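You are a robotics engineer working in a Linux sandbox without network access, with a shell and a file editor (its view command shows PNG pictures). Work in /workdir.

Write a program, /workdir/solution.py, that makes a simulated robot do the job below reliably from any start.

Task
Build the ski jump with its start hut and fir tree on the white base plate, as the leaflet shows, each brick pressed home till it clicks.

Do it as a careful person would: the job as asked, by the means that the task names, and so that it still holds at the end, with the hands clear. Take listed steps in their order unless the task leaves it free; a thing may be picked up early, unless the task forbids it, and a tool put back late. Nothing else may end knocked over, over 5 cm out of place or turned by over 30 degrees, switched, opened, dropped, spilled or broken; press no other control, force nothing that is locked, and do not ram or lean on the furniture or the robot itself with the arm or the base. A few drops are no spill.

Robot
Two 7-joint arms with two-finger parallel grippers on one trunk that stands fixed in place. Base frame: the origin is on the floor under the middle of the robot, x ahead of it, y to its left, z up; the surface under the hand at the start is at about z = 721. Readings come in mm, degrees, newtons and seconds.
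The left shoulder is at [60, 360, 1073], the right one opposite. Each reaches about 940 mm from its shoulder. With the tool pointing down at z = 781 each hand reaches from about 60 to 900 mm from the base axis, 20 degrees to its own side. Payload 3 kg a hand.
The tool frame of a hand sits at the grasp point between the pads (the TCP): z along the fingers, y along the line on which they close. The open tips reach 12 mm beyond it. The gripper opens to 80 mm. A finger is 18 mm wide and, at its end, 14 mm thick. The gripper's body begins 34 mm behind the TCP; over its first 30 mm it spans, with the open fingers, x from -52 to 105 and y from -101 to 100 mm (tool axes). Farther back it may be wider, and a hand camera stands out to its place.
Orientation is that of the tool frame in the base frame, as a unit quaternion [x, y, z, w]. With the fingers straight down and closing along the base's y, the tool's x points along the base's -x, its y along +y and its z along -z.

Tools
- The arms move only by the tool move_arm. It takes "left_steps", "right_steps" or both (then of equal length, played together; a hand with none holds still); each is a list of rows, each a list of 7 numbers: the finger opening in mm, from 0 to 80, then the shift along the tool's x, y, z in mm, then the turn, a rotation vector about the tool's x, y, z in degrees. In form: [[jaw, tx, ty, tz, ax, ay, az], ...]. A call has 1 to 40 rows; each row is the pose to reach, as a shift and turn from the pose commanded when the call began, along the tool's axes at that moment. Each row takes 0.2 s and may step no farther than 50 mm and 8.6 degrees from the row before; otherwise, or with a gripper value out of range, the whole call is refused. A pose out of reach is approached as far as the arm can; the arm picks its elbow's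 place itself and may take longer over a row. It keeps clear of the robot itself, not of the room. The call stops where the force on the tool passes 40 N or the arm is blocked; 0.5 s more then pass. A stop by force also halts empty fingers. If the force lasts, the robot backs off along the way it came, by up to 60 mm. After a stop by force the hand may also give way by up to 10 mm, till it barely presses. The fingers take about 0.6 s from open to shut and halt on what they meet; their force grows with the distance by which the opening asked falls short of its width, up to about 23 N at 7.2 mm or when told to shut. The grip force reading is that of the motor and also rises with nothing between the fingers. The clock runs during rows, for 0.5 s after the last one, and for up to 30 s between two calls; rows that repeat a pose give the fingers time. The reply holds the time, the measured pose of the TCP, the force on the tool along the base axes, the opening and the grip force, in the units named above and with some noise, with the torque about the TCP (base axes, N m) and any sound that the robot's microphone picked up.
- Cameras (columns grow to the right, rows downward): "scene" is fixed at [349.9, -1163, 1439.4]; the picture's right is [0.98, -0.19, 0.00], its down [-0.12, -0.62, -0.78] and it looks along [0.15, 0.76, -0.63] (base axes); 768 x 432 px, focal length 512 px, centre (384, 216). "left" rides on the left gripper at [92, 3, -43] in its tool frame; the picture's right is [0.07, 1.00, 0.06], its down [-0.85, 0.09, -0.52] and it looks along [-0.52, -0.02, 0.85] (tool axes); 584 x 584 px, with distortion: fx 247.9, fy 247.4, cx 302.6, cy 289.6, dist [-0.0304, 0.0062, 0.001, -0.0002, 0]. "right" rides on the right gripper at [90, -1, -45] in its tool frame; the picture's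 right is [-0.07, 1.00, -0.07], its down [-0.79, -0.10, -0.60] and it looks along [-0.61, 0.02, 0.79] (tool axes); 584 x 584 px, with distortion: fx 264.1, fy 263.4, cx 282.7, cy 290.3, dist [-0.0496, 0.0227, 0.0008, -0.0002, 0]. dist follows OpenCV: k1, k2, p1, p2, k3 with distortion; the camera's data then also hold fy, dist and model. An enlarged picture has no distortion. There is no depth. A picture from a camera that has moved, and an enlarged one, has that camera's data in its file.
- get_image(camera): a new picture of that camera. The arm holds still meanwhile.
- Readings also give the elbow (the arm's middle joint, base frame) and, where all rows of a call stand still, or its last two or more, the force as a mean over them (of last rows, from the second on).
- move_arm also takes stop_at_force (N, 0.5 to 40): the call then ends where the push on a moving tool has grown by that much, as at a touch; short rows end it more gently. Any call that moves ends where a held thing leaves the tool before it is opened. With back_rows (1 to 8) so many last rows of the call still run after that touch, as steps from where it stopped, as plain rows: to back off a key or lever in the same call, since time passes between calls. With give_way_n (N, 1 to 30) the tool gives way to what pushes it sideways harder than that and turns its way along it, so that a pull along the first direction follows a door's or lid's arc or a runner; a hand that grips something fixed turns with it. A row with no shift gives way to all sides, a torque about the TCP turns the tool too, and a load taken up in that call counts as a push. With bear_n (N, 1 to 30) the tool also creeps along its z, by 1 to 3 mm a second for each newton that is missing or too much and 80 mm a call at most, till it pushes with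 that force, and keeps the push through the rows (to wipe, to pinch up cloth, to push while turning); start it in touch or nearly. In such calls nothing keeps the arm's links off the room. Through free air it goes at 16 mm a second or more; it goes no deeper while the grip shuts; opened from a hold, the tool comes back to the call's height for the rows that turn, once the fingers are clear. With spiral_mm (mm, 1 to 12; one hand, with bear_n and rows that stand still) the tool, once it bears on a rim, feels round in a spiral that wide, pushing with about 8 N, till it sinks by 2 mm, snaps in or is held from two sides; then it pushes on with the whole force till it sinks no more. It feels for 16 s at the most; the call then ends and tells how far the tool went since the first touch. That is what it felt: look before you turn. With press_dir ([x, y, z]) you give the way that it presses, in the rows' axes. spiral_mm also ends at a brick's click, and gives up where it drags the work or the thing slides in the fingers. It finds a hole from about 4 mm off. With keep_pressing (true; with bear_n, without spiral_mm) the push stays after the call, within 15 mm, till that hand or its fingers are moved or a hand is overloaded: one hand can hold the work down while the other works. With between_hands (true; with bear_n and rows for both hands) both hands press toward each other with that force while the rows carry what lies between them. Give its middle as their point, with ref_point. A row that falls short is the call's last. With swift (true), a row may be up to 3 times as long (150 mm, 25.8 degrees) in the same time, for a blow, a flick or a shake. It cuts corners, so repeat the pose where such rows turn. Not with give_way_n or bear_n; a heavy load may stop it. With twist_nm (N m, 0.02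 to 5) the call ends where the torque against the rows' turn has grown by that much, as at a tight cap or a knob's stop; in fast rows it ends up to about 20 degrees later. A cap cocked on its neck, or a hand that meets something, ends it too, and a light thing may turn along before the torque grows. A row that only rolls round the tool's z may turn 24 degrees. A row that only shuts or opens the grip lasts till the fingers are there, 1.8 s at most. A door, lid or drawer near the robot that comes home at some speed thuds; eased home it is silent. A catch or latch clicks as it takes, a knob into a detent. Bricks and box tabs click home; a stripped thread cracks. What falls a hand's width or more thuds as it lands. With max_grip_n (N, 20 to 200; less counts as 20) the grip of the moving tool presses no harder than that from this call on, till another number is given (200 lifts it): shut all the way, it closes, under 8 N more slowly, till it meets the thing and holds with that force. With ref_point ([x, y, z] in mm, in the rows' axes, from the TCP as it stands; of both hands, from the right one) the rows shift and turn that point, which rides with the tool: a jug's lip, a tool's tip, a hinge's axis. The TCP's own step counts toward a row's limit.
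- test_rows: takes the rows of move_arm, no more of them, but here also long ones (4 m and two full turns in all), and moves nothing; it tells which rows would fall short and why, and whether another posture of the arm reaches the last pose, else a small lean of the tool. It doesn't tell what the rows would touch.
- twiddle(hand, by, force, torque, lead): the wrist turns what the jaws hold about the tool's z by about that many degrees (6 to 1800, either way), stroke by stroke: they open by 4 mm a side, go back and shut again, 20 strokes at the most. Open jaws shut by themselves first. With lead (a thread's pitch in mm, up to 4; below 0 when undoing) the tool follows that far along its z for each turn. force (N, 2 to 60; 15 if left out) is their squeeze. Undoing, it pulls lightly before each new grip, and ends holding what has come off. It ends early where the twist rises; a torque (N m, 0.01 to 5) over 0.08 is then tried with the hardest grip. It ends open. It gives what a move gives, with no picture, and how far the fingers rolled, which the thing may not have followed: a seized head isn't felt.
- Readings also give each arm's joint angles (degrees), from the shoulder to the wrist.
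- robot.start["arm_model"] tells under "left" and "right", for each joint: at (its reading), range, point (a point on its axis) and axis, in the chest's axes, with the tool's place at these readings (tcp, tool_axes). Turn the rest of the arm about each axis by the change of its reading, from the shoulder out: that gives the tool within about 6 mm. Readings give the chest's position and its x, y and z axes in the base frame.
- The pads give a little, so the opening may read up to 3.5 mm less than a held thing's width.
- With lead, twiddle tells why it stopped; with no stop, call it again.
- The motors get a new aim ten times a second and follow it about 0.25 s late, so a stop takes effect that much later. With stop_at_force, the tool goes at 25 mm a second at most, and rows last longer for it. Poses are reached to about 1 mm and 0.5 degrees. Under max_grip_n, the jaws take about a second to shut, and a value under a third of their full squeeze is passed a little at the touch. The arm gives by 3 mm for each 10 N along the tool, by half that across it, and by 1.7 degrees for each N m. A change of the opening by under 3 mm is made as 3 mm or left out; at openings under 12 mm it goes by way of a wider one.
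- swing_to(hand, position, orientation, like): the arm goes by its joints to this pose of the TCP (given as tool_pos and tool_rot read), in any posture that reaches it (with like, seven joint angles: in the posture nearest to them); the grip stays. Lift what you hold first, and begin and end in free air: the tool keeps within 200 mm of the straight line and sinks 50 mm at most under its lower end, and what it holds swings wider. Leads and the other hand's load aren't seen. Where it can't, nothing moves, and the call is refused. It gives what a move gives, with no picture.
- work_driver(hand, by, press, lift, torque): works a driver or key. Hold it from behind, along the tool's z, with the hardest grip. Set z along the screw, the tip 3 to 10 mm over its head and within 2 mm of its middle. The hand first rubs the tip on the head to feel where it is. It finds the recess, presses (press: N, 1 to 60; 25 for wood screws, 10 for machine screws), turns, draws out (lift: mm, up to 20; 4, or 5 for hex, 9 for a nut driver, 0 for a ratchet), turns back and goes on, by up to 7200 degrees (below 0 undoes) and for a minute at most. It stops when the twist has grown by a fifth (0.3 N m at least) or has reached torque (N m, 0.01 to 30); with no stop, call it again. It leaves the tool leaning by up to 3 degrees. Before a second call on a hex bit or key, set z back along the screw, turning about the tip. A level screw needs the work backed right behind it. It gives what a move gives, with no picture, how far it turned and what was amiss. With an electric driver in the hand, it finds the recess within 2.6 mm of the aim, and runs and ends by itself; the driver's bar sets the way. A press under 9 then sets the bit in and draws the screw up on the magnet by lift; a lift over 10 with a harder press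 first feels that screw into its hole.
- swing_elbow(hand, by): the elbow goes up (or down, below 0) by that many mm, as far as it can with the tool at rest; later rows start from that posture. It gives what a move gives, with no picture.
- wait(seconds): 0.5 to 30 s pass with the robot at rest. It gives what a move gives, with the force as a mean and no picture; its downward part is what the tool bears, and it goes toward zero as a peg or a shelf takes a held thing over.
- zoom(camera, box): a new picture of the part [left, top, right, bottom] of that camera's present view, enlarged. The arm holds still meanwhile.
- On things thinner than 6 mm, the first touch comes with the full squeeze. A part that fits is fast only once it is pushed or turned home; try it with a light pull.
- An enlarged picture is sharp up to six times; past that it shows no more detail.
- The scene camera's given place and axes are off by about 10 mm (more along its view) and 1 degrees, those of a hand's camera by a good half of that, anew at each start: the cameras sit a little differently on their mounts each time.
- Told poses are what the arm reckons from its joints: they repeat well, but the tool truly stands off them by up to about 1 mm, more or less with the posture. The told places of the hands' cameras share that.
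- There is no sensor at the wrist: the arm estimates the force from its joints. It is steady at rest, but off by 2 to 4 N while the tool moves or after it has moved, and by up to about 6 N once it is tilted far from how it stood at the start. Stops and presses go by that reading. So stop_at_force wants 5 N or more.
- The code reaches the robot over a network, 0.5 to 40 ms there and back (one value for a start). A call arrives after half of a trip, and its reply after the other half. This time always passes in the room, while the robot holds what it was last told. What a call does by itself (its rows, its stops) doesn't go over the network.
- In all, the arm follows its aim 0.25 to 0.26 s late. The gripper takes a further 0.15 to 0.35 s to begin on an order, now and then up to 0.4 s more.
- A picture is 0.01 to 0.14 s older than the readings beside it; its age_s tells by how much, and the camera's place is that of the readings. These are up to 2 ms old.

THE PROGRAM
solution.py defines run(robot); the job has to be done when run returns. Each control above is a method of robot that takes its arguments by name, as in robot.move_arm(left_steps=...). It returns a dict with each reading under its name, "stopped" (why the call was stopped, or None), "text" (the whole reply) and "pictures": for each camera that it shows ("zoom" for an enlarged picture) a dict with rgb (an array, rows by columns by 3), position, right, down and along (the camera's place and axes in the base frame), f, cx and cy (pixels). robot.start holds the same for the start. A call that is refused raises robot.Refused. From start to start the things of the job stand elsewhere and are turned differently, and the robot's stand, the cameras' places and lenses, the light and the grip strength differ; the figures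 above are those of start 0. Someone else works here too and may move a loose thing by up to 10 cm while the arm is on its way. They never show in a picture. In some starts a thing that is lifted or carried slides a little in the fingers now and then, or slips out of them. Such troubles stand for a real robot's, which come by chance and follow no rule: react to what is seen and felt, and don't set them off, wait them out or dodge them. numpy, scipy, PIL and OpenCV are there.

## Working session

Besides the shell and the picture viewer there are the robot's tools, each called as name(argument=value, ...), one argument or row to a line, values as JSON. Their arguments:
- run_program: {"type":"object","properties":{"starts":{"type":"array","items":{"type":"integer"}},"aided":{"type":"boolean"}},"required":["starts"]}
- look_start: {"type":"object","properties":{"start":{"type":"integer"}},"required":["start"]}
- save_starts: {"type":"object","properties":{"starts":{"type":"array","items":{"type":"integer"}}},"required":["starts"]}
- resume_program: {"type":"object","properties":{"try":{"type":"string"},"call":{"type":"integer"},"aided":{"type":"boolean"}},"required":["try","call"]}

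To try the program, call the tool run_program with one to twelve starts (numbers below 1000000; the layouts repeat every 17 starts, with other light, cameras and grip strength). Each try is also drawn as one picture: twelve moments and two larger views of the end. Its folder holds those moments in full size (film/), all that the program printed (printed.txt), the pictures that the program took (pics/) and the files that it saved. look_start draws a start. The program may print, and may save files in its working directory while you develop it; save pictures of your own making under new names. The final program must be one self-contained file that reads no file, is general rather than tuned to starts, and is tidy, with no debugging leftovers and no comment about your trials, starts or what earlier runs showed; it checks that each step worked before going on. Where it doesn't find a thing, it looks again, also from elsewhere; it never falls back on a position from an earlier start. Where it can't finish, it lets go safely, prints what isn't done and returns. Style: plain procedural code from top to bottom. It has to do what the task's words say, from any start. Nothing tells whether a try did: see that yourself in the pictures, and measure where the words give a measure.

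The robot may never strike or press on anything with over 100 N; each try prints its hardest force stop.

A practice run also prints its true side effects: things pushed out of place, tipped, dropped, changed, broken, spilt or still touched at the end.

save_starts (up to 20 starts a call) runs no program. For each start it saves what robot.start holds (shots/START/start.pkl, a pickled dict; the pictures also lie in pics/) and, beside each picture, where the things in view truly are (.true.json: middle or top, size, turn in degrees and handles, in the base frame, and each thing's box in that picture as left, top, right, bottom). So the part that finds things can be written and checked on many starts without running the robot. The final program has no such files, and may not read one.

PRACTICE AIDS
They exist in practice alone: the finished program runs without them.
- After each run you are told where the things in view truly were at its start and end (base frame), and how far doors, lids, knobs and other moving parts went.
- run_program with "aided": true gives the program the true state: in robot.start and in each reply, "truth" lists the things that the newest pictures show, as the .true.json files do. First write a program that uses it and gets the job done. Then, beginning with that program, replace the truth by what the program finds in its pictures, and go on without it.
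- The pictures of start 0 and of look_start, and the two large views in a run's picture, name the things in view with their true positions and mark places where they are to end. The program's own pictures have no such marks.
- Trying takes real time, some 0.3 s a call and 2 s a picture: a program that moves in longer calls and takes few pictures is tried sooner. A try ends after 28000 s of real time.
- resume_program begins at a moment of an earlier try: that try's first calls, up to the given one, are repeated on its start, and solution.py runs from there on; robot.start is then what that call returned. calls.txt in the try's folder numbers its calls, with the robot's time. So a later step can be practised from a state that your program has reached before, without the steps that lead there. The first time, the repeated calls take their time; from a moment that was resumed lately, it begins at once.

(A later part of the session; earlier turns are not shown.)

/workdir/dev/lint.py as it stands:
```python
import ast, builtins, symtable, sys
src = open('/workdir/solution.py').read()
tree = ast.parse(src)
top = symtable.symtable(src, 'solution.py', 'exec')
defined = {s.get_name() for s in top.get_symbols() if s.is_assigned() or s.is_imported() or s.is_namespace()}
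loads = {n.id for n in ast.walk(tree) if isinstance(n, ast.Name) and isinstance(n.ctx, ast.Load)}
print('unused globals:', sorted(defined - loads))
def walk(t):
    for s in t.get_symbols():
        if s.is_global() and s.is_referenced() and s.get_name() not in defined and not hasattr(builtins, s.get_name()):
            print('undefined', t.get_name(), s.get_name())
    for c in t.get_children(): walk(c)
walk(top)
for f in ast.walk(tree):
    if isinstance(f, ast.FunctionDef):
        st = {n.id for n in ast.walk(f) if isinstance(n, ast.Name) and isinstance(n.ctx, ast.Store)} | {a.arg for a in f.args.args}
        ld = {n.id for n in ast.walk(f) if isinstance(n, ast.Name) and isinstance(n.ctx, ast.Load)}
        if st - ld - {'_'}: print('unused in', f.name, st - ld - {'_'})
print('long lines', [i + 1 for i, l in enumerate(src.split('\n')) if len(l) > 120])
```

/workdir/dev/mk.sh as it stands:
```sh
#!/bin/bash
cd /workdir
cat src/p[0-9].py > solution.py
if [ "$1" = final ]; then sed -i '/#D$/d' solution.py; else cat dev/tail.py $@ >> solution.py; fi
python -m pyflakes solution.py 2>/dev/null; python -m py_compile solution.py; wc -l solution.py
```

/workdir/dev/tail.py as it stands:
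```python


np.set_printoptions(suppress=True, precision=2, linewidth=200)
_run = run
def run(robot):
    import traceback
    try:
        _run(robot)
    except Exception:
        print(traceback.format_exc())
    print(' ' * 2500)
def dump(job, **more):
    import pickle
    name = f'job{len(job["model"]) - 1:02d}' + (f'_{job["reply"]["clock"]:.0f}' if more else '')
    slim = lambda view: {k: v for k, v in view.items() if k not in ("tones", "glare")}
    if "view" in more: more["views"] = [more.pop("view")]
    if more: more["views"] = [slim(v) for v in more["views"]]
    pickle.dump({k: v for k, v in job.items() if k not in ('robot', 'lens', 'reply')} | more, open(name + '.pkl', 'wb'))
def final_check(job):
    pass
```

```bash
cd /workdir && dev/mk.sh final && python dev/lint.py && grep -n -i -E 'open\(|pickle|truth|imwrite|\.save|print\(|#D' solution.py; grep -n '#' solution.py | cut -c1-150; md5sum solution.py; cp solution.py bak/solution_final_049.py; diff bak/solution_final_044.py solution.py; ls runs | tail -2
```

```text
1621 solution.py
unused globals: ['run']
unused in propose {'total'}
long lines []
1580:        print("The base plate or the leaflet wasn't found.")
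1607:        print("A call was refused:", refusal)
1617:        print("Not built in:", ", ".join(" ".join(part) for part in parts_left(job)))
1619:        print("All pieces are in place, but not every one was heard to click home.")
1621:        print("The ski jump, the start hut and the fir tree are built.")
25:# Studs along x and y, height, form and the least turn that looks the same. Slopes fall toward +x.
40:# The leaflet's order: colour, kind, middle (in studs from the plate's left and front edge),
41:# height over the plate (in plates) and turn.
65:# ---------------------------------------------------------------- geometry
226:# ---------------------------------------------------------------- pictures
313:        # Where the white plate is overexposed, its edges count neither for nor against the pose.
487:# ---------------------------------------------------------------- the hand and its way
660:        # With a joint of the wrist at its end, the hand can only rise if it leans along with the forearm.
720:# ---------------------------------------------------------------- finding things
1036:# ---------------------------------------------------------------- taking a piece
1355:# ---------------------------------------------------------------- setting a piece in
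1429:            # A wide piece is only started here, and pressed home in its middle afterwards.
1bc6a36bcf4b4e8b6715ec6d3fb9ddf0  solution.py
603c603
<     """Moves the right hand straight through the poses; False if it was stopped or lost what it held."""
---
>     """Moves the right hand straight through the poses; False if it was stopped, fell short or lost what it held."""
609c609
<         if job["reply"]["stopped"]:
---
>         if job["reply"]["stopped"] or "right hand out of reach" in job["reply"]["text"]:
643,644c643
< def travel(job, goal, jaw=None):
<     """Takes the hand to the goal through free air; False if it didn't get there."""
---
> def follow_route(job, goal, jaw=None):
646,648c645,646
<     if path[0][2, 3] > job["tool"][2, 3] + 5 and not move(job, path[:1], stride=25):
<         return False
<     moved = move(job, path[1:], jaw, hold=2)
---
>     if path[0][2, 3] < job["tool"][2, 3] + 5 or move(job, path[:1], stride=25):
>         move(job, path[1:], jaw, hold=2)
651c649
<     return moved and norm(miss_of(job, goal)) < 8
---
>     return norm(miss_of(job, goal)) < 8
654,656c652,655
< def right_elbow(job, limit):
<     """Brings the elbow back up, high over the table, if it has wandered to the side. Tells whether it did."""
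<     if abs(job["reply"]["right_joint angles"][2]) < limit:
---
> def ease_arm(job, limit):
>     """Swings the arm, high over the table, into its easy posture if elbow or wrist has wandered. Tells if it did."""
>     joints = job["reply"]["right_joint angles"]
>     if max(abs(joints[2]), 0.6 * abs(joints[4])) < limit:
659c658,666
<     travel(job, high)
---
>     follow_route(job, high)
>     for _ in range(3):
>         # With a joint of the wrist at its end, the hand can only rise if it leans along with the forearm.
>         rise, roll = SHOULDER[2] - job["tool"][2, 3], job["reply"]["right_joint angles"][6]
>         if rise > 10:
>             lean = unit(np.cross(job["tool"][:3, 3] - SHOULDER, Z)) * rise / 6
>             move(job, [nudged(job["aim"], np.r_[rise * Z, lean]) @ level(yaw=np.clip(roll, -150, 60) - roll)])
>     if job["tool"][2, 3] < SHOULDER[2] - 100:
>         return False
669a677,693
> def travel(job, goal, jaw=None):
>     """Takes the hand to the goal through free air; False if it didn't get there.
> 
>     Where the arm falls short it tries again, with an empty hand also from its easy posture.
>     """
>     held = job["held"]
>     for attempt in range(3):
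>         if attempt == 2 and (held or not ease_arm(job, 30)):
>             break
>         arrived = follow_route(job, goal, jaw)
>         if job["reply"]["stopped"] or job["held"] is not held:
>             break
>         if arrived:
>             return True
>     return False
> 
> 
1129c1153
<         if best or not grasps or not right_elbow(job, 15):
---
>         if best or not grasps or not ease_arm(job, 15):
1368c1392,1393
<         if load[2] > most - 1 or job["aim"][2, 3] < T[2, 3] - 13:
---
>         deeper = level(*load[:2] / 8, -min(1.8, (most + 1 - load[2]) / 3)) @ job["aim"]
>         if load[2] > most - 1 or job["aim"][2, 3] < T[2, 3] - 13 or not move(job, [deeper]):
1370d1394
<         move(job, [level(*load[:2] / 8, -min(1.8, (most + 1 - load[2]) / 3)) @ job["aim"]])
1382c1406
<         near = norm(miss_of(job, hover)[:2]) < 5
---
>         near = norm(miss_of(job, hover) * [1, 1, 0, 0.3, 0.3, 0.3]) < 5
1518a1543,1544
>         if rounds == 3:
>             break
1528c1554
<     for _ in range(24):
---
>     for attempt in range(24):
1530a1557,1558
>         if job["held"]:
>             ease_arm(job, 15)
1537c1565
<         right_elbow(job, 55)
---
>         ease_arm(job, 55 if attempt < 3 else 25)
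1586c1614,1615
<     move(job, [raised(job["tool"], max(0, job["table"] + 300 - job["tool"][2, 3]))], hold=2)
---
>     if not move(job, [raised(job["tool"], max(0, job["table"] + 300 - job["tool"][2, 3]))], hold=2):
>         ease_arm(job, 0)
048_start1022
048_start1023
```

```bash
cd /workdir && md5sum solution.py bak/solution_final_049.py && wc -l solution.py && python dev/lint.py; ls runs 2>/dev/null | tail -15; ls
```

```text
1bc6a36bcf4b4e8b6715ec6d3fb9ddf0  solution.py
1bc6a36bcf4b4e8b6715ec6d3fb9ddf0  bak/solution_final_049.py
1621 solution.py
unused globals: ['run']
unused in propose {'total'}
long lines []
045_start1011
046_start1000
047_start1000
048_start1012
048_start1013
048_start1014
048_start1015
048_start1016
048_start1017
048_start1018
048_start1019
048_start1020
048_start1021
048_start1022
048_start1023
__pycache__
bak
dev
pics
rect.py
runs
shots
solution.py
src
start0
truth.py
```

```bash
cd /workdir && sed -n 1,420p solution.py
```

```text
"""Builds the ski jump, its start hut and the fir tree on the white base plate.

The right arm does the work. Its camera is calibrated on the plate's studs, and every
piece is found, followed in the fingers and checked by fitting its edges to pictures.
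Lengths are in mm, angles in degrees, and poses are 4 x 4 matrices in the base frame.
"""
from itertools import islice, product

import cv2
import numpy as np
from numpy.linalg import inv, norm
from scipy import ndimage
from scipy.optimize import least_squares, linear_sum_assignment
from scipy.spatial import cKDTree
from scipy.spatial.transform import Rotation

PITCH, TALL, FLAT = 16.0, 19.2, 6.4
STUD_H, STUD_R, HOLE_R, LIP, WALL, GAP, BEVEL = 4.1, 4.6, 2.92, 6.9, 2.9, 0.15, 0.13
TIP, SLIDE, ROUGH_TABLE = 12.1, 23.0, 721.0
SHOULDER = np.array([60.0, -360.0, 1073.0])
X, Y, Z = np.eye(3)
UPRIGHT, ANY = (0, 1, 5), (0, 1, 2, 3, 4, 5)
TILTS = (0, 15, 25, 35, 45, -12, -20, -27)

# Studs along x and y, height, form and the least turn that looks the same. Slopes fall toward +x.
KINDS = {
    "2x4 brick": (4, 2, TALL, "box", 180),
    "2x2 brick": (2, 2, TALL, "box", 90),
    "round brick": (2, 2, TALL, "round", 90),
    "2x3 slope": (3, 2, TALL, "slope", 360),
    "2x2 slope": (2, 2, TALL, "slope", 360),
    "window": (2, 1, 2 * TALL, "box", 180),
    "tile": (2, 1, FLAT, "tile", 180),
    "2x4 plate": (4, 2, FLAT, "box", 180),
    "3x4 plate": (4, 3, FLAT, "box", 180),
    "4x4 plate": (4, 4, FLAT, "box", 90),
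}
HUES = {"red": 0, "brown": 19, "orange": 22, "yellow": 44, "green": 126, "blue": 221}

# The leaflet's order: colour, kind, middle (in studs from the plate's left and front edge),
# height over the plate (in plates) and turn.
STEPS = [
    ("grey", "2x4 brick", 2, 2, 0, 0),
    ("grey", "2x2 brick", 5, 2, 0, 0),
    ("red", "2x4 brick", 2, 2, 3, 0),
    ("blue", "2x3 slope", 7.5, 2, 0, 0),
    ("grey", "2x2 brick", 1, 2, 6, 0),
    ("blue", "2x3 slope", 5.5, 2, 3, 0),
    ("blue", "tile", 9.5, 2, 0, 90),
    ("blue", "2x3 slope", 3.5, 2, 6, 0),
    ("yellow", "3x4 plate", 1.5, 2, 9, 90),
    ("orange", "2x2 slope", 11, 2, 0, 180),
    ("red", "window", 1, 3.5, 10, 0),
    ("red", "window", 1, 0.5, 10, 0),
    ("brown", "2x2 brick", 9, 6, 0, 0),
    ("black", "2x4 plate", 1, 2, 16, 90),
    ("red", "2x2 slope", 1, 3, 17, 90),
    ("red", "2x2 slope", 1, 1, 17, -90),
    ("green", "4x4 plate", 9, 6, 3, 0),
    ("green", "2x2 brick", 9, 6, 4, 0),
    ("green", "round brick", 9, 6, 7, 0),
]


# ---------------------------------------------------------------- geometry

def unit(v):
    return v / np.maximum(norm(v, axis=-1, keepdims=True), 1e-9)


def wrap(angle, period=360):
    return (angle + period / 2) % period - period / 2


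def pose(position, rotation):
    T = np.eye(4)
    T[:3, :3], T[:3, 3] = rotation, position
    return T


def motion(v):
    return pose(v[:3], Rotation.from_rotvec(v[3:], degrees=True).as_matrix())


def vec(T):
    return np.r_[T[:3, 3], Rotation.from_matrix(T[:3, :3]).as_rotvec(degrees=True)]


def level(x=0.0, y=0.0, z=0.0, yaw=0.0):
    return motion([x, y, z, 0, 0, yaw])


def raised(T, by):
    return level(z=by) @ T


def nudged(T, v):
    """T shifted along, and turned in place about, the base axes."""
    return pose(T[:3, 3] + v[:3], motion(v)[:3, :3] @ T[:3, :3])


def apart(T, other):
    """About how far the corners of a piece move from one pose to the other."""
    return norm(vec(inv(T) @ other) * [1, 1, 1, 0.3, 0.3, 0.3])


def heading(v):
    return np.degrees(np.arctan2(v[1], v[0]))


def apply(T, points):
    return np.asarray(points, float) @ T[:3, :3].T + T[:3, 3]


def circle(n):
    angle = 2 * np.pi * np.arange(n) / n
    return np.c_[np.cos(angle), np.sin(angle), np.zeros(n)]


def prism(corners, axis, low, high, step=1.5):
    """Edge samples (point, tangent, both face normals) and face planes of a convex prism."""
    corners = np.array(corners, float)
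    following = np.roll(corners, -1, 0)
    normals = unit(np.cross(following - corners, axis))
    normals *= np.sign(((corners - corners.mean(0)) * normals).sum(1))[:, None]
    edges, planes = [], [np.r_[axis, high], np.r_[-axis, -low]]
    lo, hi = axis * low, axis * high
    for a, b, normal, before in zip(corners, following, normals, np.roll(normals, 1, 0)):
        planes.append(np.r_[normal, normal @ a])
        for p, q, other in ((a + lo, b + lo, -axis), (a + hi, b + hi, axis), (a + lo, a + hi, before)):
            n = max(1, round(norm(q - p) / step))
            points = p + np.outer((np.arange(n) + 0.5) / n, q - p)
            edges.append(np.c_[points, np.tile(np.r_[unit(q - p), normal, other], (n, 1))])
    return np.vstack(edges), np.array(planes)


def box(low, high):
    return np.r_[np.c_[np.eye(3), high], -np.c_[np.eye(3), low]]


def make_shape(nx, ny, height, form, period, radii=(STUD_R, HOLE_R), step=1.5):
    """A piece with its origin in the middle of its underside."""
    a, b = nx * PITCH / 2 - GAP, ny * PITCH / 2 - GAP
    if form == "round":
        edges, body = prism(a * circle(48), Z, 0, height)
    else:
        front = [[a, 0, LIP], [PITCH - a - GAP, 0, height]] if form == "slope" else [[a, 0, height]]
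        edges, body = prism([[-a, 0, 0], [a, 0, 0], *front, [-a, 0, height]], Y, -b, b, step)
    edges[:, :3] -= BEVEL * (edges[:, 6:9] + edges[:, 9:]) * (1 - (edges[:, 6:9] * edges[:, 9:]).sum(1))[:, None]
    rows = {"slope": 1, "tile": 0}.get(form, nx)
    studs = np.array([[PITCH * (i - (nx - 1) / 2), PITCH * (j - (ny - 1) / 2), height + STUD_H]
                      for i in range(rows) for j in range(ny)])
    ring = circle(12)
    rims = [np.c_[stud + radius * ring, np.cross(Z, ring), np.tile(Z, (12, 1)), np.zeros((12, 3))]
            for radius in radii for stud in studs]
    hollow = edges[edges[:, [8, 11]].min(1) < -0.9]
    hollow[:, :3], hollow[:, 6:] = hollow[:, :3] * [1 - WALL / a, 1 - WALL / b, 0] + 0.05 * Z, np.r_[-Z, 0 * Z]
    solids = [body]
    if rows:
        solids.append(box(studs.min(0) - [STUD_R, STUD_R, STUD_H], studs.max(0) + [STUD_R, STUD_R, 0]))
    return dict(edges=np.vstack([edges, hollow, *rims]), solids=solids, studs=studs, form=form, period=period,
                size=np.array([2 * a, 2 * b, height]))


SHAPES = {kind: make_shape(*numbers) for kind, numbers in KINDS.items()}
SHAPES["base plate"] = make_shape(12, 8, FLAT, "box", 180, [HOLE_R], 3)


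def solids_of(parts):
    """The face planes of all convex solids in a list of (shape, pose)."""
    solids = []
    for shape, T in parts:
        for planes in shape["solids"]:
            normals = planes[:, :3] @ T[:3, :3].T
            solids.append(np.c_[normals, planes[:, 3] + normals @ T[:3, 3]])
    return solids


def pierce(planes, start, ray):
    """How far along their rays lines enter and leave a convex solid."""
    rate = ray @ planes[:, :3].T
    rate = np.where(abs(rate) < 1e-9, 1e-9, rate)
    far = (planes[:, 3] - start @ planes[:, :3].T) / rate
    return np.where(rate < 0, far, -np.inf).max(-1), np.where(rate > 0, far, np.inf).min(-1)


def in_sight(points, eye, parts):
    free, ray = np.ones(len(points), bool), unit(eye - points)
    for planes in solids_of(parts):
        enter, leave = pierce(planes, points, ray)
        free &= leave < np.maximum(enter, 0) + 0.3
    return free


def depth_in(points, parts):
    """How deep each point lies in the parts; below 0 outside them."""
    return np.max([(planes[:, 3] - points @ planes[:, :3].T).min(1) for planes in solids_of(parts)], axis=0)


def seen_edges(parts, eye, screens=()):
    """Points and tangents of the outlines and creases that can be seen from the eye."""
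    found = []
    for shape, T in parts:
        edges = shape["edges"]
        ray = apply(inv(T), eye) - edges[:, :3]
        one, other = (ray * edges[:, 6:9]).sum(1) > 0, (ray * edges[:, 9:]).sum(1) > 0
        sharp = (edges[:, 6:9] * edges[:, 9:]).sum(1) < 0.9
        edges = edges[(one ^ other) | (one & other & sharp)]
        found.append(np.c_[apply(T, edges[:, :3]), edges[:, 3:6] @ T[:3, :3].T])
    found = np.vstack(found)
    return found[in_sight(found[:, :3], eye, [*parts, *screens])]


def skyline(points, parts, margin):
    """The height of the parts at each point's place, with the parts widened by the margin."""
    top, foot = np.full(len(points), -np.inf), points * [1, 1, 0]
    for shape, T in parts:
        near = np.flatnonzero(norm(foot[:, :2] - T[:2, 3], axis=1) < norm(shape["size"]) + 2 * abs(margin))
        for planes in solids_of([(shape, T)]):
            planes[:, 3] += margin * norm(planes[:, :2], axis=1)
            enter, leave = pierce(planes, foot[near], Z)
            top[near] = np.maximum(top[near], np.where(leave > enter, leave, -np.inf))
    return top


# ---------------------------------------------------------------- pictures

def told_camera(picture):
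    axes = np.c_[picture["right"], picture["down"], picture["along"]]
    return pose(picture["position"], Rotation.from_matrix(axes).as_matrix())


def make_view(picture):
    tones = cv2.GaussianBlur(15 * np.sqrt(picture["rgb"].astype(np.float32) + 40), (0, 0), 0.75)
    tones += 1.3 * (tones - cv2.GaussianBlur(tones, (0, 0), 1.5))
    glare = np.float32(ndimage.minimum_filter(picture["rgb"].min(2), 5) > 232)
    return dict(picture, tones=tones, glare=glare, told=told_camera(picture), cam=told_camera(picture), screens=[])


def pixels(view, points):
    local = apply(inv(view["cam"]), points)
    return view["f"] * local[..., :2] / np.maximum(local[..., 2:], 1e-3) + [view["cx"] - 0.5, view["cy"] - 0.5]


def framed(view, uv):
    return ((uv > 4) & (uv < np.array(view["rgb"].shape[1::-1]) - 5)).all(-1)


def sample(image, uv):
    uv = np.clip(uv, -1, 2000).astype(np.float32)
    return cv2.remap(image, uv[..., 0], uv[..., 1], cv2.INTER_LINEAR, borderMode=cv2.BORDER_REPLICATE)


def square(centre, half, step):
    """A level grid of points round the centre."""
    x, y = np.meshgrid(np.arange(-half, half, step), np.arange(-half, half, step))
    return np.dstack([x, y, 0 * x]) + centre


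def match_edges(view, edges, T, reach):
    """For each model edge sample, the best picture edge across it within reach."""
    points = apply(T, edges[:, :3])
    uv = pixels(view, points)
    along = unit(pixels(view, apply(T, edges[:, :3] + 0.1 * edges[:, 3:])) - uv)
    across = np.c_[along[:, 1], -along[:, 0]]
    scale = view["f"] / np.maximum(apply(inv(view["cam"]), points)[:, 2], 30)
    span = np.clip(reach * scale, 1.5, 60)[:, None]
    steps = np.arange(-np.ceil(span.max()) - 2, np.ceil(span.max()) + 3)
    line = uv[:, None] + steps[None, :, None] * across[:, None]
    profile = sum(sample(view["tones"], line + k * along[:, None]) for k in (-1.5, 0, 1.5)) / 3
    slope = norm(profile[:, 2:] - profile[:, :-2], axis=2) / 2
    a, b, c = slope[:, :-2], slope[:, 1:-1], slope[:, 2:]
    offset = steps[2:-2] + np.clip(0.5 * (a - c) / np.minimum(a - 2 * b + c, -1e-6), -1, 1)
    b = np.where((b >= a) & (b > c) & (abs(offset) <= span), b, 0)
    best = np.arange(len(uv)), (b / (b + 15) * np.exp(-(offset / span) ** 2)).argmax(1)
    return uv + offset[best][:, None] * across, across / scale[:, None], b[best] ** 2 / (b[best] ** 2 + 16)


def misfit(views, edges, matches, T):
    return np.concatenate([((pixels(view, apply(T, seen[:, :3])) - at) * across).sum(1)
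                           for view, seen, (at, across, _) in zip(views, edges, matches)])


def fit(views, parts, T, free, reaches=(3, 2, 1.2, 0.8, 0.5, 0.5), screens=(), trust=0):
    """Moves a body till its edges lie on those in the views; the given pose counts as `trust` edge samples.

    Returns its pose, the share of its edges in sight that agree, and how many are in sight.
    """
    edges = []
    for view in views:
        hiding = [(shape, inv(T) @ at) for shape, at in [*screens, *view["screens"]]]
        seen = seen_edges(parts, apply(inv(T), view["cam"][:3, 3]), hiding)
        edges.append(seen[framed(view, pixels(view, apply(T, seen[:, :3])))])
    views, edges = [view for view, seen in zip(views, edges) if len(seen) > 15], [e for e in edges if len(e) > 15]
    if not views:
        return T, 0.0, 0
    axes, drift = np.eye(6)[list(free)], np.zeros(len(free))
    for reach in reaches:
        matches = [match_edges(view, seen, T, reach) for view, seen in zip(views, edges)]
        strength = np.concatenate([match[2] for match in matches])
        pixel = norm(np.vstack([match[1] for match in matches]), axis=1)
        error = misfit(views, edges, matches, T)
        slopes = np.array([misfit(views, edges, matches, nudged(T, 0.01 * axis)) - error for axis in axes]).T / 0.01
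        change = np.zeros(len(axes))
        for _ in range(6):
            weight = strength / (1 + ((error + slopes @ change) / np.maximum(0.35 * reach, 0.6 * pixel)) ** 2) ** 2
            weighted = slopes.T * weight
            stiffness = weighted @ slopes + (trust + 0.05) * np.eye(len(axes))
            change = -np.linalg.solve(stiffness, weighted @ error + trust * drift)
        T, drift = nudged(T, change @ axes), drift + change
    agree = strength * np.exp(-(misfit(views, edges, matches, T) / np.maximum(0.3, pixel)) ** 2)
    if parts[0][0] is SHAPES["base plate"]:
        # Where the white plate is overexposed, its edges count neither for nor against the pose.
        glare = [sample(view["glare"], pixels(view, apply(T, seen[None, :, :3]))) for view, seen in zip(views, edges)]
        agree = np.maximum(agree, 0.4 * np.hstack(glare)[0])
    return T, float(agree.mean()), len(agree)


def best_of(fits):
    return max(fits, key=lambda result: result[1])


def alone(kind):
    return [(SHAPES[kind], np.eye(4))]


def evidence(views, kind, T, screens):
    """The share of a piece's edges that the views bear out at this pose, and how much that weighs."""
    _, scores, counts = zip(*(fit([view], alone(kind), T, (0, 1), (0.8, 0.6), screens) for view in views))
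    return np.dot(scores, counts) / max(sum(counts), 1), np.dot(np.array(scores) - 0.4, counts) / len(views)


def find_lattice(view, centre):
    """The pose of the bare base plate from its grid of hollow studs, or None. Needs no exact height."""
    grid = square(centre, 220, 0.6)
    uv = pixels(view, grid)
    grey = sample(view["rgb"], uv).min(2).astype(np.float32)
    around = cv2.GaussianBlur(cv2.morphologyEx(grey, cv2.MORPH_CLOSE, np.ones((15, 15))), (0, 0), 2)
    dark = cv2.GaussianBlur(grey, (0, 0), 5) - cv2.GaussianBlur(grey, (0, 0), 2.5)
    inside = ndimage.binary_erosion(framed(view, uv), iterations=6)
    holes = grid[(dark == ndimage.maximum_filter(dark, 25)) & (dark > 2) & (around > 90) & inside]
    flat = holes[:, 0] + 1j * holes[:, 1]
    pairs = cKDTree(holes).query_pairs(19, output_type="ndarray")
    links = flat[pairs[:, 0]] - flat[pairs[:, 1]]
    links = links[abs(links) > 13]
    if len(links) < 60:
        return None
    votes = abs((links[:, None] / links) ** 4 - 1) < 0.3
    pitch = np.mean(links[votes[votes.sum(1).argmax()]] ** 4) ** 0.25
    steps = (flat - flat[:, None]) / pitch
    near = (abs(steps) < 3.2) & (abs(steps - np.round(steps)) < 0.2)
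    seed = near.sum(1).argmax()
    good, cells = near[seed], np.round(np.c_[steps[seed].real, steps[seed].imag])
    for radius in (5, 8, 14):
        warp = cv2.findHomography(holes[good, :2], cells[good])[0] if good.sum() > 12 else None
        if warp is None:
            return None
        exact = cv2.perspectiveTransform(holes[None, :, :2], warp)[0]
        cells = np.round(exact)
        good = (norm(exact - cells, axis=1) < 0.15) & (norm(cells, axis=1) < radius)
    windows = [turned - [i + 5.5, j + 3.5] for turned in (cells, cells[:, ::-1] * [1, -1])
               for i in range(-11, 1) for j in range(-7, 1)]
    windows = [(cells, good & (abs(cells) < [6, 4]).all(1)) for cells in windows]
    windows.sort(key=lambda window: -window[1].sum())
    fits = [(None, 0, 0)]
    for cells, inside in windows[:12]:
        if inside.sum() > max(35, windows[0][1].sum() - 3):
            rays = apply(inv(view["cam"]), holes[inside])
            _, turn, shift = cv2.solvePnP(np.c_[cells[inside] * PITCH, np.zeros(inside.sum())],
                                          np.ascontiguousarray(rays[:, :2] / rays[:, 2:]), np.eye(3), None)
            T = view["cam"] @ pose(shift[:, 0], cv2.Rodrigues(turn)[0]) @ level(z=-FLAT - STUD_H)
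            fits += [fit([view], alone("base plate"), T @ level(z=rise), ANY, (2, 1.2, 0.8, 0.5, 0.5))
                     for rise in (0, 2)]
    T, score, _ = best_of(fits)
    return T if score > 0.42 else None


def edge_field(view, grid):
    """The picture's edges laid onto a level grid: strength 0 to 1, at twice the angle of their normal."""
    uv = pixels(view, grid)
    tones = sample(view["tones"], uv)
    field = ((cv2.Sobel(tones, cv2.CV_32F, 1, 0) + 1j * cv2.Sobel(tones, cv2.CV_32F, 0, 1)) ** 2).sum(2) / 64
    return field / (abs(field) + 50) * framed(view, uv)


def propose(views, centre, half, stances, least=0.35, count=8, rise=0, known=()):
    """Likely poses near the centre for each (kind, way to lie), by sliding its top edges over the pictures.

    It is tried up to `rise` higher too; the edges of the known parts don't count.
    """
    cell = np.array([1.25, 1.25, FLAT / 3])
    outlines = [seen_edges([(SHAPES[kind], stance)], 1e4 * Z) for kind, stance in stances]
    points = np.vstack(outlines)[:, :3] / cell
    pad, depth = int(norm(points[:, :2], axis=1).max()) + 2, int(rise / cell[2]) + 1
    grid = square(centre, half + pad * cell[0], cell[0])
    floor = skyline(grid.reshape(-1, 3), known, 1).reshape(grid.shape[:2]) + 1 - centre[2]
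    field = np.array([np.mean([edge_field(view, grid + Z * height) for view in views], axis=0) * (height > floor)
                      for height in cell[2] * np.arange(points[:, 2].max() + depth + 1)])
    maps = [(-100 * field * np.complex64(np.exp(-1j * np.pi * slant / 6))).real.astype(np.int16) for slant in range(12)]
    n, proposals = len(grid) - 2 * pad, []
    for (kind, stance), edges in zip(stances, outlines):
        shape, edges = SHAPES[kind], edges[abs(edges[:, 5]) < 0.75]
        edges = edges[np.linspace(0, len(edges) - 1, int(4 * np.sqrt(len(edges)))).astype(int)]
        yaws = np.arange(0, shape["period"] if abs(stance[2, 2]) > 0.99 else 360, 260 / norm(shape["size"][:2]))
        totals = np.zeros((len(yaws), depth, n, n), np.int16)
        for total, yaw in zip(totals, yaws):
            turn = level(yaw=yaw)
            cells = np.round(apply(turn, edges[:, :3]) / cell).astype(int) + [pad, pad, 0]
            slants = np.round(heading(apply(turn, edges[:, 3:]).T) / 15).astype(int) % 12
            for (i, j, k), slant in zip(cells.tolist(), slants.tolist()):
                total += maps[slant][k:k + depth, j:j + n, i:i + n]
        best = totals.max(0)
        for _ in range(count):
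            k, j, i = np.unravel_index(best.argmax(), best.shape)
            merit = best[k, j, i] / (100 * len(edges))
            if merit < least:
                break
            T = level(*grid[j + pad, i + pad] + k * cell * Z, yaws[totals[:, k, j, i].argmax()]) @ stance
            proposals.append(dict(kind=kind, T=T, weight=merit * np.sqrt(len(edges))))
            best[:, max(j - 6, 0):j + 7, max(i - 6, 0):i + 7] = 0
```

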